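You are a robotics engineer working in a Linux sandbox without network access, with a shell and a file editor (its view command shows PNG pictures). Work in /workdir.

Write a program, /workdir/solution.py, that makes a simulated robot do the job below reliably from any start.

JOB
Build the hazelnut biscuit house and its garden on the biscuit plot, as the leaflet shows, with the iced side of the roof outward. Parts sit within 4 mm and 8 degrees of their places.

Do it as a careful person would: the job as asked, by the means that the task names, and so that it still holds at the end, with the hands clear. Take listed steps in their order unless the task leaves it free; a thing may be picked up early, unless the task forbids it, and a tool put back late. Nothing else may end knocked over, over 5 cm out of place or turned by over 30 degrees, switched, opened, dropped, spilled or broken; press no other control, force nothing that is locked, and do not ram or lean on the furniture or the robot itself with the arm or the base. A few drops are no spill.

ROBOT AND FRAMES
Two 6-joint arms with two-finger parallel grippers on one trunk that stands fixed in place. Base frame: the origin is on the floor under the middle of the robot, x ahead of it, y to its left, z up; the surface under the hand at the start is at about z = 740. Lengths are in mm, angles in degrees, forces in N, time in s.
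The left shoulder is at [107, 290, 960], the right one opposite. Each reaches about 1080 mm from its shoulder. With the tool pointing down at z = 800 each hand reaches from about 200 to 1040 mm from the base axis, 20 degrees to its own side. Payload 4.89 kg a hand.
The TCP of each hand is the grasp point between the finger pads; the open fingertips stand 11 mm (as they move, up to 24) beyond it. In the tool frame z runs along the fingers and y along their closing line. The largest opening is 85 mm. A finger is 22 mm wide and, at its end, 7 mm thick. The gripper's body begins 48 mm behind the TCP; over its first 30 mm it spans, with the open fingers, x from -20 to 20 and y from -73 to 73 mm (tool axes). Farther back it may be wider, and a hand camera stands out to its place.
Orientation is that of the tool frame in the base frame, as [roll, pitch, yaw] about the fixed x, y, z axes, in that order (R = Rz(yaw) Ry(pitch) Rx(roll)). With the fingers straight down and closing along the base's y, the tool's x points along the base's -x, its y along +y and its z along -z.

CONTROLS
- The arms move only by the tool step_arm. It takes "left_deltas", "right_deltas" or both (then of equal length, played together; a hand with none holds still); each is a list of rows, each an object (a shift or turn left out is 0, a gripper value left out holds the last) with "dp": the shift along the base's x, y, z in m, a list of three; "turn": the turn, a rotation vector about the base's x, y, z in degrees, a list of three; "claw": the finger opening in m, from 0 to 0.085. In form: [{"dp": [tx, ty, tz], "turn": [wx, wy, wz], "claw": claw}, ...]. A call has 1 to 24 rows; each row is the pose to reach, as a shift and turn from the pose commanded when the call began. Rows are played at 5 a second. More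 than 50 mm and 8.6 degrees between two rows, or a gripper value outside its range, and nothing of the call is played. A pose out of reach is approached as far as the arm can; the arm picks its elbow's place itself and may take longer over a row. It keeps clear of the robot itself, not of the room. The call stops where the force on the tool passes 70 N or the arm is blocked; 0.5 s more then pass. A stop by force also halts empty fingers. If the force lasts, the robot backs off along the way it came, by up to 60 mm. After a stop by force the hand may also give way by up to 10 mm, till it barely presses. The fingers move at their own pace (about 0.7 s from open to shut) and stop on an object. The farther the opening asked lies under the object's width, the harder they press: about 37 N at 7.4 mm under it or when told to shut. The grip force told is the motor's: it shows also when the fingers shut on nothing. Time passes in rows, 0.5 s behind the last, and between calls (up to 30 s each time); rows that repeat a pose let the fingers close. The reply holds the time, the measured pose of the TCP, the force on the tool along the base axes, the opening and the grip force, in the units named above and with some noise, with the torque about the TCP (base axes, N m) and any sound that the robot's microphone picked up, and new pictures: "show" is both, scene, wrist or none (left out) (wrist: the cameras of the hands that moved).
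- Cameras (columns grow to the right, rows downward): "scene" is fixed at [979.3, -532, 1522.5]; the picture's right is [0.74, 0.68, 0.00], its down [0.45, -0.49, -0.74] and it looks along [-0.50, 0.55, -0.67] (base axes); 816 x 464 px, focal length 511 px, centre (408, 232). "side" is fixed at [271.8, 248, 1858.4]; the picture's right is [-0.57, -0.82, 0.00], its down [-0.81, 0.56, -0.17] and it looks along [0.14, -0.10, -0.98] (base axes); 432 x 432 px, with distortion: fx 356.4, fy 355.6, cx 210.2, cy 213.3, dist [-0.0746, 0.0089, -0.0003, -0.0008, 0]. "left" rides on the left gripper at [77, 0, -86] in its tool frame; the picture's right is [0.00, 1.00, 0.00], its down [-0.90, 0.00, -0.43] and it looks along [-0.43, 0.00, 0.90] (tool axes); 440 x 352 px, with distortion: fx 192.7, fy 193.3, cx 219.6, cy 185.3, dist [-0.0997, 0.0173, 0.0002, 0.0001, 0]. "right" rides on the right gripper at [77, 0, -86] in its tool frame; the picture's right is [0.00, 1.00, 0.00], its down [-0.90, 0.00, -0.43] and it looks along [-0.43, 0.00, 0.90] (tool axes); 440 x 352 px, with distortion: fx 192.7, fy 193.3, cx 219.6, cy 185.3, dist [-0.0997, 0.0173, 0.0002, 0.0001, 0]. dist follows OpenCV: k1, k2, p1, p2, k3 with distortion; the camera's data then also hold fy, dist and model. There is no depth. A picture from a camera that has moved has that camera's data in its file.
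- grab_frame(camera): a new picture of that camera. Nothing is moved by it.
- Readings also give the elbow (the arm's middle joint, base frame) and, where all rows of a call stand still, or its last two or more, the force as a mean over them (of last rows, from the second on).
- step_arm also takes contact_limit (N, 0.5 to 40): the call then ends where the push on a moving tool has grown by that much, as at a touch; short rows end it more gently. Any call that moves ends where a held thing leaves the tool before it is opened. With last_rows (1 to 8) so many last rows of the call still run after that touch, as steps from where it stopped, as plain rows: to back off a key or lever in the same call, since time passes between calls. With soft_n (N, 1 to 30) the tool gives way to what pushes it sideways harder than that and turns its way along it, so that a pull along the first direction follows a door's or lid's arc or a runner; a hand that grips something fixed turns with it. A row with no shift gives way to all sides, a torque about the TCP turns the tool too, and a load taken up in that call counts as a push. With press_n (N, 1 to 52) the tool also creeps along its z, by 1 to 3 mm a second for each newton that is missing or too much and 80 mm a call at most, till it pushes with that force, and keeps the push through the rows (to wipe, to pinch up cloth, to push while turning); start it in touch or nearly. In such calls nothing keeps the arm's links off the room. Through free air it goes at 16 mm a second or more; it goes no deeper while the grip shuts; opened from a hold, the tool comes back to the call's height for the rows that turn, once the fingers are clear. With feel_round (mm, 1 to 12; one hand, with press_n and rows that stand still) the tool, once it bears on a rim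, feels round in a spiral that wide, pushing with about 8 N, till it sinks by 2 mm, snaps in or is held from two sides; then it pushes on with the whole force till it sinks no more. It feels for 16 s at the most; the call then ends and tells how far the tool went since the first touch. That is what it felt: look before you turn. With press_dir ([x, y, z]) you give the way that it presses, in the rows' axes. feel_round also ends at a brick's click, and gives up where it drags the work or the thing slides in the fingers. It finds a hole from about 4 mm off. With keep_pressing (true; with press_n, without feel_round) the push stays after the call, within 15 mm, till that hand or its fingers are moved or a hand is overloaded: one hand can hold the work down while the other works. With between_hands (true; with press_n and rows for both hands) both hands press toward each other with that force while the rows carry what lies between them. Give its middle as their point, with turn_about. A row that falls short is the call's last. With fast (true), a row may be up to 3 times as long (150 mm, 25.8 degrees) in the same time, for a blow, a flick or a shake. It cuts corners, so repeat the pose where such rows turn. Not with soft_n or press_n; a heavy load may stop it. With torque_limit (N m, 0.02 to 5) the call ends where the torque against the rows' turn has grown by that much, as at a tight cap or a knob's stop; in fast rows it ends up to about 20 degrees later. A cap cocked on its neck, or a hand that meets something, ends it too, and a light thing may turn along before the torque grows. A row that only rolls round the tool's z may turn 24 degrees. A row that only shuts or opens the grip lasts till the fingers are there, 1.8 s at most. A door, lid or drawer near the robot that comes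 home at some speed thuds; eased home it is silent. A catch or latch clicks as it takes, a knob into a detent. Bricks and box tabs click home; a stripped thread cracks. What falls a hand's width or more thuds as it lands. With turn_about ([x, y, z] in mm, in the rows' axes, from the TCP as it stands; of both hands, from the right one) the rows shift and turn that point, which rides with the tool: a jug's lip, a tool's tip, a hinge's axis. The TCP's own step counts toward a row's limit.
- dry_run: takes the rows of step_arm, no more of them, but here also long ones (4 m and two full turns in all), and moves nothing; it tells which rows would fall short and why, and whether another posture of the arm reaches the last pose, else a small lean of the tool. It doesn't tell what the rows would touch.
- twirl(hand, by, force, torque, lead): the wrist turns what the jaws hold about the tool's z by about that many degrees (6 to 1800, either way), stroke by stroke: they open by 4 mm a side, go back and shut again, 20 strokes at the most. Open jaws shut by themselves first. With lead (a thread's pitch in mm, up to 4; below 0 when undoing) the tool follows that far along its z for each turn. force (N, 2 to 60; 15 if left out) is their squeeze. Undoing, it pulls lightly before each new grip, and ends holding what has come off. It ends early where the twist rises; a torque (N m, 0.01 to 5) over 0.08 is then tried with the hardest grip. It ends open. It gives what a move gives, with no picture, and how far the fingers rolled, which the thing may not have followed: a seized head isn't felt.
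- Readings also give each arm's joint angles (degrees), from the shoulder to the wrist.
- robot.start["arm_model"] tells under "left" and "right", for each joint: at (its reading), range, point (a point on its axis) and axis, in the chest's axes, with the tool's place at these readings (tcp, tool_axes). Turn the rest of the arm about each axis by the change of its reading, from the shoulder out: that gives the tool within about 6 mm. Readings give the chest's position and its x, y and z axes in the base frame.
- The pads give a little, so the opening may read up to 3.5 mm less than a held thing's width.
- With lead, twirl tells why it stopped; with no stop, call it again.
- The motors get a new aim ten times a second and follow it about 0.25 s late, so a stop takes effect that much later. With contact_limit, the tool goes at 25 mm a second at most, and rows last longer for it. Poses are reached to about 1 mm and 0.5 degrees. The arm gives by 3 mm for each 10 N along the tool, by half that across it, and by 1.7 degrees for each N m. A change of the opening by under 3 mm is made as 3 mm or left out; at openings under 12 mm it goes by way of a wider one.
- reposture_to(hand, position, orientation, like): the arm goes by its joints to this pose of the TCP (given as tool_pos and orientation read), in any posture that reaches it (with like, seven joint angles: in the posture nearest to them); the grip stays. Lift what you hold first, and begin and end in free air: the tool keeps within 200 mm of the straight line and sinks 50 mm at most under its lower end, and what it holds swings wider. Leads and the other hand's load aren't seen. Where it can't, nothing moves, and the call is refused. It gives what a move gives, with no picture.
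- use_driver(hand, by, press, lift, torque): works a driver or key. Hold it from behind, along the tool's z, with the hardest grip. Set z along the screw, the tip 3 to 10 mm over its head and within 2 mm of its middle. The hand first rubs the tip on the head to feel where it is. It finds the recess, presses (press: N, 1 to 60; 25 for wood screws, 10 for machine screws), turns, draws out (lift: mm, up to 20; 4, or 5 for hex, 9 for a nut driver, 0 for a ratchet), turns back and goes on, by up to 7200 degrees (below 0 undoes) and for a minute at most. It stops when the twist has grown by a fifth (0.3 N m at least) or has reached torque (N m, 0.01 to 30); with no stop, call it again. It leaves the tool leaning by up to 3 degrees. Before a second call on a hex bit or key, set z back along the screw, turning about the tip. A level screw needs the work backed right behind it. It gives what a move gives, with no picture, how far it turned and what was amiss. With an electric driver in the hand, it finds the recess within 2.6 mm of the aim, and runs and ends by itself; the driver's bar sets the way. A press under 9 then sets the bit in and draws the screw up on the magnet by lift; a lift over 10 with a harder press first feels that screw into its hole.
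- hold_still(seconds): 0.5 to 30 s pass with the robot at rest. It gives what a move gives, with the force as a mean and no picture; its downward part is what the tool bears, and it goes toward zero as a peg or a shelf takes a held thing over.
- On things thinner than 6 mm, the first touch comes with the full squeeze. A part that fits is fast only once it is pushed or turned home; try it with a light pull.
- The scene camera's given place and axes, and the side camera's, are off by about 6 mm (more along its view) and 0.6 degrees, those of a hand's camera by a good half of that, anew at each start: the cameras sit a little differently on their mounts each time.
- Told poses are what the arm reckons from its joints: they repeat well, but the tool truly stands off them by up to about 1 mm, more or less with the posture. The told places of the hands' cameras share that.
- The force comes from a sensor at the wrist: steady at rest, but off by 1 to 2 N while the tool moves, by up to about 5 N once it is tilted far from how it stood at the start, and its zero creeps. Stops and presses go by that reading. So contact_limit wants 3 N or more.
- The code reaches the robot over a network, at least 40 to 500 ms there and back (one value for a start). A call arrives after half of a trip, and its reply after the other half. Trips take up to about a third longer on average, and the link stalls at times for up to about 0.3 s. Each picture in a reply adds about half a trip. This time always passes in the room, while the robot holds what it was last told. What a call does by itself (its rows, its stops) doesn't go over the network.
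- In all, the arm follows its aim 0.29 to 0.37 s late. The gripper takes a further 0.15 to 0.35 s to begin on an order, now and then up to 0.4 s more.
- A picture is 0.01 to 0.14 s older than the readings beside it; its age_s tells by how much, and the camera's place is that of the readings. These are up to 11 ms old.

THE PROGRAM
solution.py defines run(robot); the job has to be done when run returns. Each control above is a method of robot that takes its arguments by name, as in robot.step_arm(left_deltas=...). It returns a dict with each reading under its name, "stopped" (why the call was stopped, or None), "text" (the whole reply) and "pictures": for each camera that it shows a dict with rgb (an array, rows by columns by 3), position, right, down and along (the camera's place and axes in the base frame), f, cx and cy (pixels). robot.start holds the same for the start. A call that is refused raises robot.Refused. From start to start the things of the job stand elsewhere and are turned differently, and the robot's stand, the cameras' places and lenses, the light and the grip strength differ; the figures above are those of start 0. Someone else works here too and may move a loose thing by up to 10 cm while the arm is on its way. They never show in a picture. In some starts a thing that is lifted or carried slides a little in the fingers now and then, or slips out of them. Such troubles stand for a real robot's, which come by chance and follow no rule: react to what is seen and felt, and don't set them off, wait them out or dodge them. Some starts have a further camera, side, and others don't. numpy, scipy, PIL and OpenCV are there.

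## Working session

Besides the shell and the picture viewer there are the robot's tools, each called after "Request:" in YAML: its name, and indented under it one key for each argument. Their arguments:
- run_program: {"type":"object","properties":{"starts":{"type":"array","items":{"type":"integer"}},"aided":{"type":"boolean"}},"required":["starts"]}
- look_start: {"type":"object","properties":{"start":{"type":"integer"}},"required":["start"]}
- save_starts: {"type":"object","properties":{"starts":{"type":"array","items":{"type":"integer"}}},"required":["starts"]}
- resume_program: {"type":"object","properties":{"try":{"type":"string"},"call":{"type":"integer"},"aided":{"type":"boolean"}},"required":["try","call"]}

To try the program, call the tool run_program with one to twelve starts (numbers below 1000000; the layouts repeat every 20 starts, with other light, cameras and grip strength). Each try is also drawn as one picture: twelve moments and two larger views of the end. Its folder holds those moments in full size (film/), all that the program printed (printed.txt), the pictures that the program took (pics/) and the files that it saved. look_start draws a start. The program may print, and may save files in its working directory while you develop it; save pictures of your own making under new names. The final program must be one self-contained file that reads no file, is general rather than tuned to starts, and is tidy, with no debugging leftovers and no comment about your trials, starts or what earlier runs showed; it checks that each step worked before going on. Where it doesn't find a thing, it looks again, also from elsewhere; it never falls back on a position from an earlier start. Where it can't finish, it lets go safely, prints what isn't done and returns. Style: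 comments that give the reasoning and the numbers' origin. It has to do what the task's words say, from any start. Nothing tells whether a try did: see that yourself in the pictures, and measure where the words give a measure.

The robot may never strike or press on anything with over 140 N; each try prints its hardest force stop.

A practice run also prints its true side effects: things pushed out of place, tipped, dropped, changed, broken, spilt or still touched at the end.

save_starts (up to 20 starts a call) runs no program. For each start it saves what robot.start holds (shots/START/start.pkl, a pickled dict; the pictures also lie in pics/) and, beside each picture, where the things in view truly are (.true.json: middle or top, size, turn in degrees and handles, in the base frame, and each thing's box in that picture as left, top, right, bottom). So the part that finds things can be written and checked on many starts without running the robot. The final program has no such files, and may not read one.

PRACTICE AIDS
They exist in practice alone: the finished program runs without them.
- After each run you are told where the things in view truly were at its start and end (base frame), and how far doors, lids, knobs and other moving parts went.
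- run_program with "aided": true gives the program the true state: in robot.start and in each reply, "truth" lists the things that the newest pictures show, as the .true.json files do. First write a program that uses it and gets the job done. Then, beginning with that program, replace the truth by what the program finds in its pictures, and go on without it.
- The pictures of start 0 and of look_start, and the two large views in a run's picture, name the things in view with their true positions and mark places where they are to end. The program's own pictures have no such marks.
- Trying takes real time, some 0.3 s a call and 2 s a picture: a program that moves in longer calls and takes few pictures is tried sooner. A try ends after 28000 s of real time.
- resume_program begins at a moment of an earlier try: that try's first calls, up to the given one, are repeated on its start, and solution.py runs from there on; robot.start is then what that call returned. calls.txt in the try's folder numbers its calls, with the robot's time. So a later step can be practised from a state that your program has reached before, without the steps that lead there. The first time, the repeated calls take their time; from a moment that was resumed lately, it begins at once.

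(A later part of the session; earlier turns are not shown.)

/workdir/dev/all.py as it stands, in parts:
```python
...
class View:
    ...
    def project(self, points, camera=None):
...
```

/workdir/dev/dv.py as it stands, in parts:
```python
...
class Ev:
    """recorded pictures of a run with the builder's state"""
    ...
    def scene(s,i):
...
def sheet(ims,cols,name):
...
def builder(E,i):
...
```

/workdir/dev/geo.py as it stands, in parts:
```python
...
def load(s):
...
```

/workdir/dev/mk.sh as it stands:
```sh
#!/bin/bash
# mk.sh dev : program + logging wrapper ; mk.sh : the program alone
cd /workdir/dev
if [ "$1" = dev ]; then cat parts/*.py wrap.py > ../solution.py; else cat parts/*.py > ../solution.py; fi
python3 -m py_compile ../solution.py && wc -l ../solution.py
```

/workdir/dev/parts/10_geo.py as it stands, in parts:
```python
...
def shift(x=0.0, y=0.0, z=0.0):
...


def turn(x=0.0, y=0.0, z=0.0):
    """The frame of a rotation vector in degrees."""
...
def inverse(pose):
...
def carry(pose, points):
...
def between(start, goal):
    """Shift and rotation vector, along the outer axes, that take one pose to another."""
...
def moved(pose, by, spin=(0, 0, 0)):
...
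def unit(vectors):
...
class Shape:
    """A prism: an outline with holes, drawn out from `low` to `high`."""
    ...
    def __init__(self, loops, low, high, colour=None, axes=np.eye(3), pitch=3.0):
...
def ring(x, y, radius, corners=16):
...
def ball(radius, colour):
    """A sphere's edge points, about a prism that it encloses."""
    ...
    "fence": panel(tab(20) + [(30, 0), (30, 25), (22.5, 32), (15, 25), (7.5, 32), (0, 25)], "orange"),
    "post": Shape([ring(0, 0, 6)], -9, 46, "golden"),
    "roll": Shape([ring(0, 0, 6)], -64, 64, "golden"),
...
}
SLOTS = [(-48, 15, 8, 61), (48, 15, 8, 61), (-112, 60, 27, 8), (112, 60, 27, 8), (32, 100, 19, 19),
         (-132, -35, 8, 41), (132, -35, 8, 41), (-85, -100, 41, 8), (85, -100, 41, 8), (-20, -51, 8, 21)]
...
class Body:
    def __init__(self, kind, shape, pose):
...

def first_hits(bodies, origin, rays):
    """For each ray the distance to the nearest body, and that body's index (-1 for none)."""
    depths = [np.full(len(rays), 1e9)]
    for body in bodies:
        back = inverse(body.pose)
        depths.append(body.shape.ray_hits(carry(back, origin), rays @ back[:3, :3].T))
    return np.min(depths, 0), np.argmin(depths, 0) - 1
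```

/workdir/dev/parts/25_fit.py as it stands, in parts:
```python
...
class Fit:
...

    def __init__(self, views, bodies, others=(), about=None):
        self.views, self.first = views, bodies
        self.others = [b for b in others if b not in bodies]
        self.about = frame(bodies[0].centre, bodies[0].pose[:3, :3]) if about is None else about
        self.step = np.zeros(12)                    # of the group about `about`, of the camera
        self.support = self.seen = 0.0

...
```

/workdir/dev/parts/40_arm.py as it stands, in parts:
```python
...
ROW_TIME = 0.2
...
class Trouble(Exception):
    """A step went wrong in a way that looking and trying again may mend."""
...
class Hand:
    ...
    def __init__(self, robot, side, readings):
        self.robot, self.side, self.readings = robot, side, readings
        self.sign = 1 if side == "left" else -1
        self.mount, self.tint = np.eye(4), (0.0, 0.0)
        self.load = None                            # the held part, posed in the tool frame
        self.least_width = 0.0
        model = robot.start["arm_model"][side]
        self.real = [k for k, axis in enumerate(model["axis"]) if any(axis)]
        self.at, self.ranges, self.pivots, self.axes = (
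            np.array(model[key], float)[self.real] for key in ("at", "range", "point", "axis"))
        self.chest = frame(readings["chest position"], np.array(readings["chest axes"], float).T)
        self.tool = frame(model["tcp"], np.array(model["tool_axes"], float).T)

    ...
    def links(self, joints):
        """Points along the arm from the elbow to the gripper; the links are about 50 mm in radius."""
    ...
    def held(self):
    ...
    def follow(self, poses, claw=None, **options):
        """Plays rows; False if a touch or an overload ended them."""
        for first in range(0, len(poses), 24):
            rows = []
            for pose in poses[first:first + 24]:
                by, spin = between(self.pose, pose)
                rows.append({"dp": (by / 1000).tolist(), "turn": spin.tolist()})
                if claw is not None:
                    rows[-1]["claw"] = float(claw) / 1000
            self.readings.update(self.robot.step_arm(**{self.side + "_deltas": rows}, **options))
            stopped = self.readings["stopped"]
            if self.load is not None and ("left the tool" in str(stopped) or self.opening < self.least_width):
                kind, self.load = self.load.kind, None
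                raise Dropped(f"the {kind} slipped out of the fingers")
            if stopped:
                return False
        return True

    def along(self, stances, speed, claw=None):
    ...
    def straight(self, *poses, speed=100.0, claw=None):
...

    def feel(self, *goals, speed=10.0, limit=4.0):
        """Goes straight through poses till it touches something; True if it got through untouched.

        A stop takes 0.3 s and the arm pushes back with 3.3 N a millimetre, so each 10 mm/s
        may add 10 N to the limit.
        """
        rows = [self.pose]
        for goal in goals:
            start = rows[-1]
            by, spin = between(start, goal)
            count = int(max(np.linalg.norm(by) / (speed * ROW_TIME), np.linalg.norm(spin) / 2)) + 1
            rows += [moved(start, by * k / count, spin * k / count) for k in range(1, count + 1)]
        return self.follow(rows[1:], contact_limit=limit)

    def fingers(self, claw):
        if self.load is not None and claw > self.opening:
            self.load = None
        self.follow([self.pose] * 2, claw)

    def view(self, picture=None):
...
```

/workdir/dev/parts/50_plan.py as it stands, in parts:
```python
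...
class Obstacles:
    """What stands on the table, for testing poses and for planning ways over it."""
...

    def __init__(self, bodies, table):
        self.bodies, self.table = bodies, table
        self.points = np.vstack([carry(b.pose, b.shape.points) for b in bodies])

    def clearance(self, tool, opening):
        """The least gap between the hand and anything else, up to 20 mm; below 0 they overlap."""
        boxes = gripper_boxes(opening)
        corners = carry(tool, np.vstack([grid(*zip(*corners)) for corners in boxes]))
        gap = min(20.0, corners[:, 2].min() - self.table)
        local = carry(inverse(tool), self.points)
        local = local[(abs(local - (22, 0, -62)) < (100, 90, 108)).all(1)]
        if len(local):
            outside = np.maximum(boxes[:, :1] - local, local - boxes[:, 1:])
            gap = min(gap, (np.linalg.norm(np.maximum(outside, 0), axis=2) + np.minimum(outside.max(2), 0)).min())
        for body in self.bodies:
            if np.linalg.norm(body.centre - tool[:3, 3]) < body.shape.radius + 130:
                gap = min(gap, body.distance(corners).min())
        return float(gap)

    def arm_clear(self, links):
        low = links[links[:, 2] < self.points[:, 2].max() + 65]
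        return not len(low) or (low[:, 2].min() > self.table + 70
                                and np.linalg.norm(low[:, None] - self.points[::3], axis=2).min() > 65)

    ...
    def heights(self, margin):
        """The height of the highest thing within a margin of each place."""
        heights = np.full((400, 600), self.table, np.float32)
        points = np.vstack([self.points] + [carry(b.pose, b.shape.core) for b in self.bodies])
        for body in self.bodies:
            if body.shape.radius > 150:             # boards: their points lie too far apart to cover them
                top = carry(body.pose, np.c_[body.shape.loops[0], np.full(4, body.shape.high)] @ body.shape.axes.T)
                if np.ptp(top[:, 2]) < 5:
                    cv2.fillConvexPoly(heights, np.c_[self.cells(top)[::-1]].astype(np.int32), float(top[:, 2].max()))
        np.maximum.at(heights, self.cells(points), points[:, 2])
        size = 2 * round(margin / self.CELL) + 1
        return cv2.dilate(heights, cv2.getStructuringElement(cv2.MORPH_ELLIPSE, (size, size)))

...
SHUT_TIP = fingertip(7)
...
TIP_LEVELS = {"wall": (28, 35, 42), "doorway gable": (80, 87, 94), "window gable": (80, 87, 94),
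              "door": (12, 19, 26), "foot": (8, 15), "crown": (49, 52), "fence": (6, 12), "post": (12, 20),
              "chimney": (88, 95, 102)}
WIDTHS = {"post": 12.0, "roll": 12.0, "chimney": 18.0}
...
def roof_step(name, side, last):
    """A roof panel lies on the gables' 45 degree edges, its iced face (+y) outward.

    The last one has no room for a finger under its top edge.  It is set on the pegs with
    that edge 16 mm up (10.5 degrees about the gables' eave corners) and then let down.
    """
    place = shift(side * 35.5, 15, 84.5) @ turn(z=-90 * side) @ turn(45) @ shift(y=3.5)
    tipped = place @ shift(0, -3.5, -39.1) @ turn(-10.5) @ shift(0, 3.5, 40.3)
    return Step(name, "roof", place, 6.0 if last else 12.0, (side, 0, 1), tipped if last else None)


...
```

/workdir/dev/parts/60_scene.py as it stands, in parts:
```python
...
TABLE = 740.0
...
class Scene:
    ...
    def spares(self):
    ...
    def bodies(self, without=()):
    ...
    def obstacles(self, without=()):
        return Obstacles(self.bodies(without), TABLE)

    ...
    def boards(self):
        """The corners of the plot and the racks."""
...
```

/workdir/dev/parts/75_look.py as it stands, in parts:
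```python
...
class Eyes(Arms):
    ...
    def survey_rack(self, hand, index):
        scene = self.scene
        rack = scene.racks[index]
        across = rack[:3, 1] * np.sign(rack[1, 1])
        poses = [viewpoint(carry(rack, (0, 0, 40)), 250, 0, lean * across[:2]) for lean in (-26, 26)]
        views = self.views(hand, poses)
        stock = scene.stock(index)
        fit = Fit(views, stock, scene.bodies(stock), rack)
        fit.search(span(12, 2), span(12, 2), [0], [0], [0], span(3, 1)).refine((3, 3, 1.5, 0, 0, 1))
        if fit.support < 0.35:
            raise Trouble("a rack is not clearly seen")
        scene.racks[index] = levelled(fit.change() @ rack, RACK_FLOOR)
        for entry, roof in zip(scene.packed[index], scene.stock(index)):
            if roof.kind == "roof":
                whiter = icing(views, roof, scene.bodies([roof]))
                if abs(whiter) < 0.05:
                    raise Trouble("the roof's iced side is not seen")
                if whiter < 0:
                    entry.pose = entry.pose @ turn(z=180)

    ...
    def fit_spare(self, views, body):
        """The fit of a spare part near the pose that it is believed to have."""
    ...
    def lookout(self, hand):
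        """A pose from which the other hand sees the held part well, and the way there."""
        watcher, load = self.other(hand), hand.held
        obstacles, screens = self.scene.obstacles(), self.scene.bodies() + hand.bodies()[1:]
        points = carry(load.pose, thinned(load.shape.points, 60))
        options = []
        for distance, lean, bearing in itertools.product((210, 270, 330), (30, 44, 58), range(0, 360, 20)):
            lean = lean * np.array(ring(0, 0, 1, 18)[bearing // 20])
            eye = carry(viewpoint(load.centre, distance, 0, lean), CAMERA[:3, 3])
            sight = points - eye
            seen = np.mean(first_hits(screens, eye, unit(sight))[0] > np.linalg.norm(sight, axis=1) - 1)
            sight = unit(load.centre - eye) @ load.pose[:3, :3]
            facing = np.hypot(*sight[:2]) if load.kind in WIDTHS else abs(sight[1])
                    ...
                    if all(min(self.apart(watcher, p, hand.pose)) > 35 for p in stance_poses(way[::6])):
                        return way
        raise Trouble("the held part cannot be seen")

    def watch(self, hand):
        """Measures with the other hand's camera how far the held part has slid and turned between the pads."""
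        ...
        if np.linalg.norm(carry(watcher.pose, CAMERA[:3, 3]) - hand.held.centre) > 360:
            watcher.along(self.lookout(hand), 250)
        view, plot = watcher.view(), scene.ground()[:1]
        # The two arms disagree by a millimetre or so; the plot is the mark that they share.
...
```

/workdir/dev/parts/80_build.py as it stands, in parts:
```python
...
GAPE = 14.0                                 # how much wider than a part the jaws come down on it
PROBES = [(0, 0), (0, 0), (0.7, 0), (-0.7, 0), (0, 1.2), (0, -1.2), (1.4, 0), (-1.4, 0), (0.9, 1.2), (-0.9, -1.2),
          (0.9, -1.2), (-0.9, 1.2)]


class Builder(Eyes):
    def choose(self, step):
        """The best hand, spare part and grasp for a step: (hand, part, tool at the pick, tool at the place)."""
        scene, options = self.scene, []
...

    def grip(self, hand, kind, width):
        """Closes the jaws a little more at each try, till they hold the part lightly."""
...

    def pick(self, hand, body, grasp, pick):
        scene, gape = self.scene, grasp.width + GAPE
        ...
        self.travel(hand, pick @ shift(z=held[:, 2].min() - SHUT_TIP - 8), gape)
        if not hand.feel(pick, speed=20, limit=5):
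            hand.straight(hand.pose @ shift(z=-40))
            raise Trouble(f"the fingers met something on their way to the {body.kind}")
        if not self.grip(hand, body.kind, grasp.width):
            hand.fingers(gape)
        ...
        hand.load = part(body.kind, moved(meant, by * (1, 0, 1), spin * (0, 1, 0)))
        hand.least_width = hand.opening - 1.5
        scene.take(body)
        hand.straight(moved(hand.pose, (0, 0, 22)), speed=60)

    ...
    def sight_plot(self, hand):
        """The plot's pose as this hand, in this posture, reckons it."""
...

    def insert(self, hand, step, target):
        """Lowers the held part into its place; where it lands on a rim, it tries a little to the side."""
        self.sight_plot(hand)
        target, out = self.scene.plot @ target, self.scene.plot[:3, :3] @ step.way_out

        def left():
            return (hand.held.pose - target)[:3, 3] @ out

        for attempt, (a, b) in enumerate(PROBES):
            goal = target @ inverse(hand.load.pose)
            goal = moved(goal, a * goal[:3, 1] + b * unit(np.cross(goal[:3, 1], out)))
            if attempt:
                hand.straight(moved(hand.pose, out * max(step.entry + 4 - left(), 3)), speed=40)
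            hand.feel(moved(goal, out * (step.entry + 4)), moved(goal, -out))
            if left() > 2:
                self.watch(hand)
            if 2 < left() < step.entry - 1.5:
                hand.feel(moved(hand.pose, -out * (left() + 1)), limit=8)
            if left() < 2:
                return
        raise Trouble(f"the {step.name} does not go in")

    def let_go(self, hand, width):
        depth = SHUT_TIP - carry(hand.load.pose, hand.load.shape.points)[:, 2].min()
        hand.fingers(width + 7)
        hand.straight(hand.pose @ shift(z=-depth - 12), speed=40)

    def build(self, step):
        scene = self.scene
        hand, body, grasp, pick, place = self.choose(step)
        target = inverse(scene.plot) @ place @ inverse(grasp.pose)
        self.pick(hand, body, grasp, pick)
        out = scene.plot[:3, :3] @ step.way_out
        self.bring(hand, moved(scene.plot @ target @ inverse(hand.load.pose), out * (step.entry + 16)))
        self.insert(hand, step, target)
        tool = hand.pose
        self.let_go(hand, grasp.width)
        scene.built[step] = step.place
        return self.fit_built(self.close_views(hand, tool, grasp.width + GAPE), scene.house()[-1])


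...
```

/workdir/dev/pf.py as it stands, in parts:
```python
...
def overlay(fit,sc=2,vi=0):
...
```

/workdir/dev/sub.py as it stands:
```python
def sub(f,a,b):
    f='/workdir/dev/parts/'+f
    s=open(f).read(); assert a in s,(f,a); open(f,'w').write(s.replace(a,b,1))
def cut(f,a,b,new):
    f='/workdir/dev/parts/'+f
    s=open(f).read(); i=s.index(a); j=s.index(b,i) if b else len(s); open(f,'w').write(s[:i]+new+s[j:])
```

```bash
cd /workdir/dev; cat > t.py <<'E'
from sub import *
# post as stick and ball
sub('10_geo.py','"post": Shape([ring(0, 0, 6)], -9, 46, "golden"),','"post": Shape([ring(0, 0, 6)], -9, 47, "golden"),')
sub('10_geo.py','SLOTS = [','STICK, BALL = Shape([ring(0, 0, 6)], -9, 36, "golden"), ball(6, "orange")\nSLOTS = [')
sub('10_geo.py','def first_hits(','''def pieces(bodies):
    """The bodies as a camera sees them: a gate post is a stick with a ball on it."""
    return [piece for body in bodies for piece in (
        [Body("stick", STICK, body.pose), Body("ball", BALL, body.pose @ shift(z=41))]
        if body.kind == "post" else [body])]


def first_hits(''')
sub('25_fit.py','''views, bodies
        self.others = [b for b in others if b not in bodies]''','''views, pieces(bodies)
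        self.others = pieces([b for b in others if b not in bodies])''')
sub('50_plan.py','"post": (12, 20),','"post": (12, 20, 28),')
sub('50_plan.py','''that edge 16 mm up (10.5 degrees about''','''that edge 15 mm up (9.5 degrees about''')
sub('50_plan.py','turn(-10.5)','turn(-9.5)')
# feel with legs
cut('40_arm.py','    def feel(','    def fingers(','''    def feel(self, *legs, limit=4.0):
        """Goes straight to each (pose, speed) till it touches something; True if it got through untouched.

        A stop takes 0.3 s and the arm pushes back with 3.3 N a millimetre, so each 10 mm/s
        may add 10 N to the limit.
        """
        rows = [self.pose]
        for goal, speed in legs:
            start = rows[-1]
            by, spin = between(start, goal)
            count = int(max(np.linalg.norm(by) / (speed * ROW_TIME), np.linalg.norm(spin) / 2)) + 1
            rows += [moved(start, by * k / count, spin * k / count) for k in range(1, count + 1)]
        return self.follow(rows[1:], contact_limit=limit)

''')
sub('40_arm.py','''        self.least_width = 0.0
''','')
sub('40_arm.py','or self.opening < self.least_width)','or self.squeeze < 0.6)')
# the leaflet and the wall
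cut('50_plan.py','    def __init__(self, bodies, table):','    def clearance(','''    def __init__(self, bodies, table, far):
        self.bodies, self.table, self.far = bodies, table, far
        self.points = np.vstack([carry(b.pose, b.shape.points) for b in bodies])

    def leaflet_gap(self, points):
        """The leaflet stands somewhere beyond x = `far`; it leans back 30 degrees and is 270 mm tall."""
        height = points[..., 2] - self.table
        return np.maximum((self.far - points[..., 0]) * 0.866 + height / 2, height - 270)

''')
sub('50_plan.py','gap = min(20.0, corners[:, 2].min() - self.table)','gap = min(20.0, corners[:, 2].min() - self.table, self.leaflet_gap(corners).min() + 10)')
sub('50_plan.py','''        low = links[''','''        if self.leaflet_gap(links).min() < 55:
            return False
        low = links[''')
sub('50_plan.py','''        heights = np.full((400, 600), self.table, np.float32)
''','''        beyond = self.CORNER[0] + np.arange(400) * self.CELL - self.far
        heights = np.tile(self.table + np.clip(beyond * 1.73, 0, 270)[:, None], 600).astype(np.float32)
''')
sub('60_scene.py','return Obstacles(self.bodies(without), TABLE)','return Obstacles(self.bodies(without), TABLE, self.boards()[:, 0].max() + 25)')
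# watcher
sub('75_look.py','''                        return way
        raise Trouble("the held part cannot be seen")''','''                        return way
        return None''')
sub('75_look.py','''            watcher.along(self.lookout(hand), 250)
''','''            way = self.lookout(hand)
            if way is None:
                return False
            watcher.along(way, 250)
''')
sub('75_look.py','''        if fit.support < 0.35:
            raise Trouble("the held part is not clearly seen")
        hand.load.pose = inverse(hand.pose) @ fit.pose''','''        if fit.support < 0.5 or fit.seen < 12:
            return False
        hand.load.pose = inverse(hand.pose) @ fit.pose
        return True''')
cut('80_build.py','CLAWS =','GAPE','')
cut('80_build.py','PROBES =','class Builder','''PROBES = [(0, 0), (0, 0), (0.7, 0), (-0.7, 0), (0, 1.2), (0, -1.2), (1.4, 0), (-1.4, 0), (0.9, 1.2), (-0.9, -1.2),
          (0.9, -1.2), (-0.9, 1.2), (0, 0)]
ROD_PROBES = [(0, 0), (0, 1.1), (0, -1.1), (0.9, 0.55), (-0.9, -0.55), (0.9, -0.55), (-0.9, 0.55), (0, 0),
              *ring(0, 0, 2.0, 10), (0, 0), *ring(0, 0, 3.0, 14)]


''')
cut('80_build.py','    def grip(','    def pick(','''    def grip(self, hand, width):
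        """Closes the jaws a little more at each try, till they hold the part lightly."""
        for claw in width - np.array([0.8, 0.9, 1.0, 1.3, 1.7, 2.2, 2.2, 2.8]):
            hand.fingers(claw)
            if 2.5 < hand.squeeze < 24:
                return width - 3.5 < hand.opening < width + 1.5
            hand.fingers(width + GAPE)
        return False

''')
sub('80_build.py','hand.feel(pick, speed=20, limit=5)','hand.feel((pick, 20), limit=5)')
sub('80_build.py','self.grip(hand, body.kind, grasp.width)','self.grip(hand, grasp.width)')
sub('80_build.py','''        hand.least_width = hand.opening - 1.5
''','')
cut('80_build.py','    def insert(','    def build(','''    def insert(self, hand, step, target):
        """Lowers the held part into its place; where it lands on a rim, it tries a little to the side."""
        self.sight_plot(hand)
        target, out = self.scene.plot @ target, self.scene.plot[:3, :3] @ step.way_out
        rod, seated, shut = step.kind in WIDTHS, min(2.0, step.entry / 4), hand.opening

        def left():
            # A roof that lands on its pegs gives way by prying the jaws apart, 2.4 mm for each one.
            return (hand.held.pose - target)[:3, 3] @ out + 2.4 * max(hand.opening - shut, 0) * (step.kind == "roof")

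        for a, b in ROD_PROBES if rod else PROBES:
            goal = target @ inverse(hand.load.pose)
            goal = moved(goal, a * goal[:3, 1] + b * unit(np.cross(goal[:3, 1], out)))
            # Slowly where the rim would be met, since a hard touch pushes the part up between the pads.
            free = hand.feel((moved(goal, out * (step.entry + 3)), 20), (moved(goal, out * (step.entry - 2.5)), 5),
                             (moved(goal, -out * 1.5), 12), limit=3)
            if left() < seated or step.entry == 0:
                return
            if step.kind == "roof":
                touch = hand.pose
                hand.straight(moved(touch, out * 6), speed=40)
                self.watch(hand)
                if (touch @ hand.load.pose - target)[:3, 3] @ out < seated - 2.4 * max(hand.opening - shut, 0) and 0:
                    return
                continue
            if (rod or not self.watch(hand)) and left() > step.entry - 2.5:
                hand.load.pose = inverse(hand.pose) @ moved(hand.held.pose, out * (step.entry - left()))
            elif seated < left() < step.entry - 2.5:
                hand.feel((moved(hand.pose, -out * (left() + 1)), 10), limit=8)
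                if rod or not self.watch(hand):
                    return
            if left() < seated + 1:
                return
            hand.straight(moved(hand.pose, out * max(step.entry + 3 - left(), 12)), speed=40)
        raise Trouble(f"the {step.name} does not go in")

    def let_go(self, hand, width):
        depth = SHUT_TIP - carry(hand.load.pose, hand.load.shape.points)[:, 2].min()
        hand.fingers(width + (4.5 if hand.load.kind == "roof" else 7))
        hand.straight(hand.pose @ shift(z=-depth - 12), speed=40)

''')
sub('80_build.py','''                touch = hand.pose
                hand.straight(moved(touch, out * 6), speed=40)
                self.watch(hand)
                if (touch @ hand.load.pose - target)[:3, 3] @ out < seated - 2.4 * max(hand.opening - shut, 0) and 0:
                    return
''','''                hand.straight(moved(hand.pose, out * (step.entry + 4)), speed=40)
                self.watch(hand)
''')
sub('80_build.py','free = hand.feel','hand.feel')
E
python3 t.py; grep -n "def boards" -A5 parts/60_scene.py; cat > t.py <<'E'
from dv import *
E=Ev('017_start9')
for st in ['left gate post']:
    i=idx(E,st,'pick'); b=builder(E,i); s=E.scene(i); vs=[E.view(i),E.view(i+1)]
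    ims=[]
    for body in [x for x in s.spares() if x.kind=='post']:
        f=b.fit_spare(vs,[x for x in b.scene.spares() if np.allclose(x.pose,body.pose)][0]); print(f.step[:6],f.support,f.seen)
        for k in (0,1):
            im=overlay(f,5,k); u=(vs[k].project(body.centre)*5).astype(int); u=np.clip(u,130,[2000,1600]); ims.append(im[u[1]-130:u[1]+130,u[0]-130:u[0]+130])
    sheet(ims,4,'a')
E
python3 t.py
```

```text
60:    def boards(self):
61-        """The corners of the plot and the racks."""
62-        boards = self.ground()[1:] + [self.wood(index)[0] for index in range(len(RACKS))]
63-        return np.vstack([carry(b.pose, np.c_[b.shape.loops[0], np.zeros(4)]) for b in boards])
64-
65-Traceback (most recent call last):
  File "/workdir/dev/t.py", line 4, in <module>
    i=idx(E,st,'pick'); b=builder(E,i); s=E.scene(i); vs=[E.view(i),E.view(i+1)]
      ^^^
NameError: name 'idx' is not defined. Did you mean: 'id'?
```

View /workdir/v/a.png

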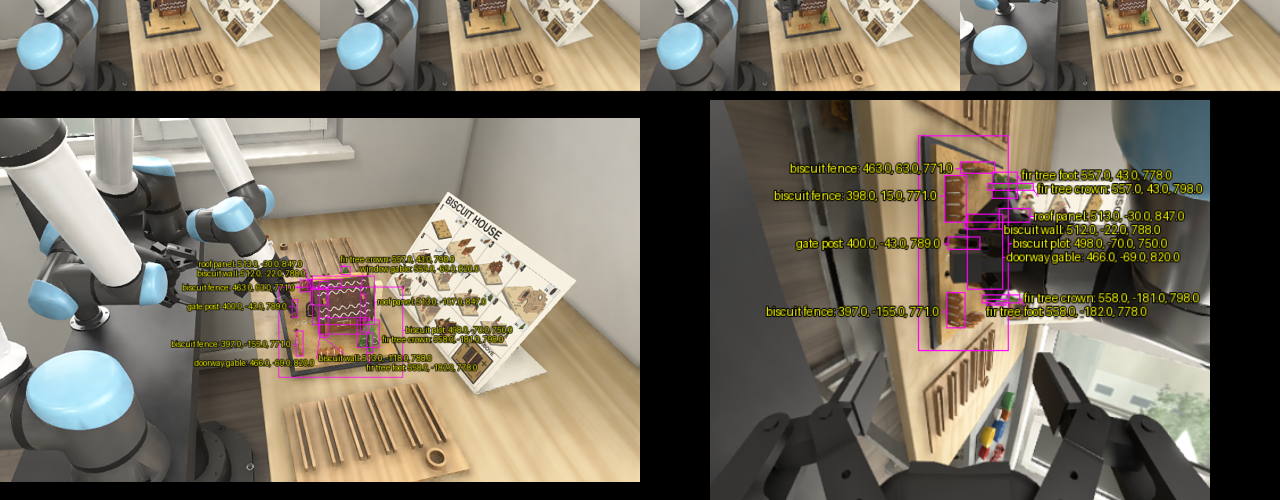

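```bash
cd /workdir/dev; sed -i 's/^from dv import \*/from pf import */' t.py; python3 t.py
```

```text
[-0.3  -0.02 -0.31  0.11 -0.05  0.01] 0.9028848322307128 62.20859793804708
[-0.21  0.09 -0.08 -0.01 -0.11  0.01] 0.8642754542524212 64.64506503595771
```

View /workdir/v/a.png

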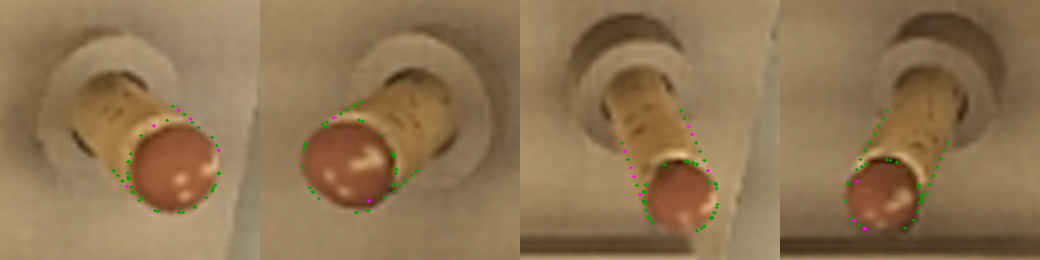

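```bash
cd /workdir/dev; ./mk.sh dev
```

```text
1511 ../solution.py
```

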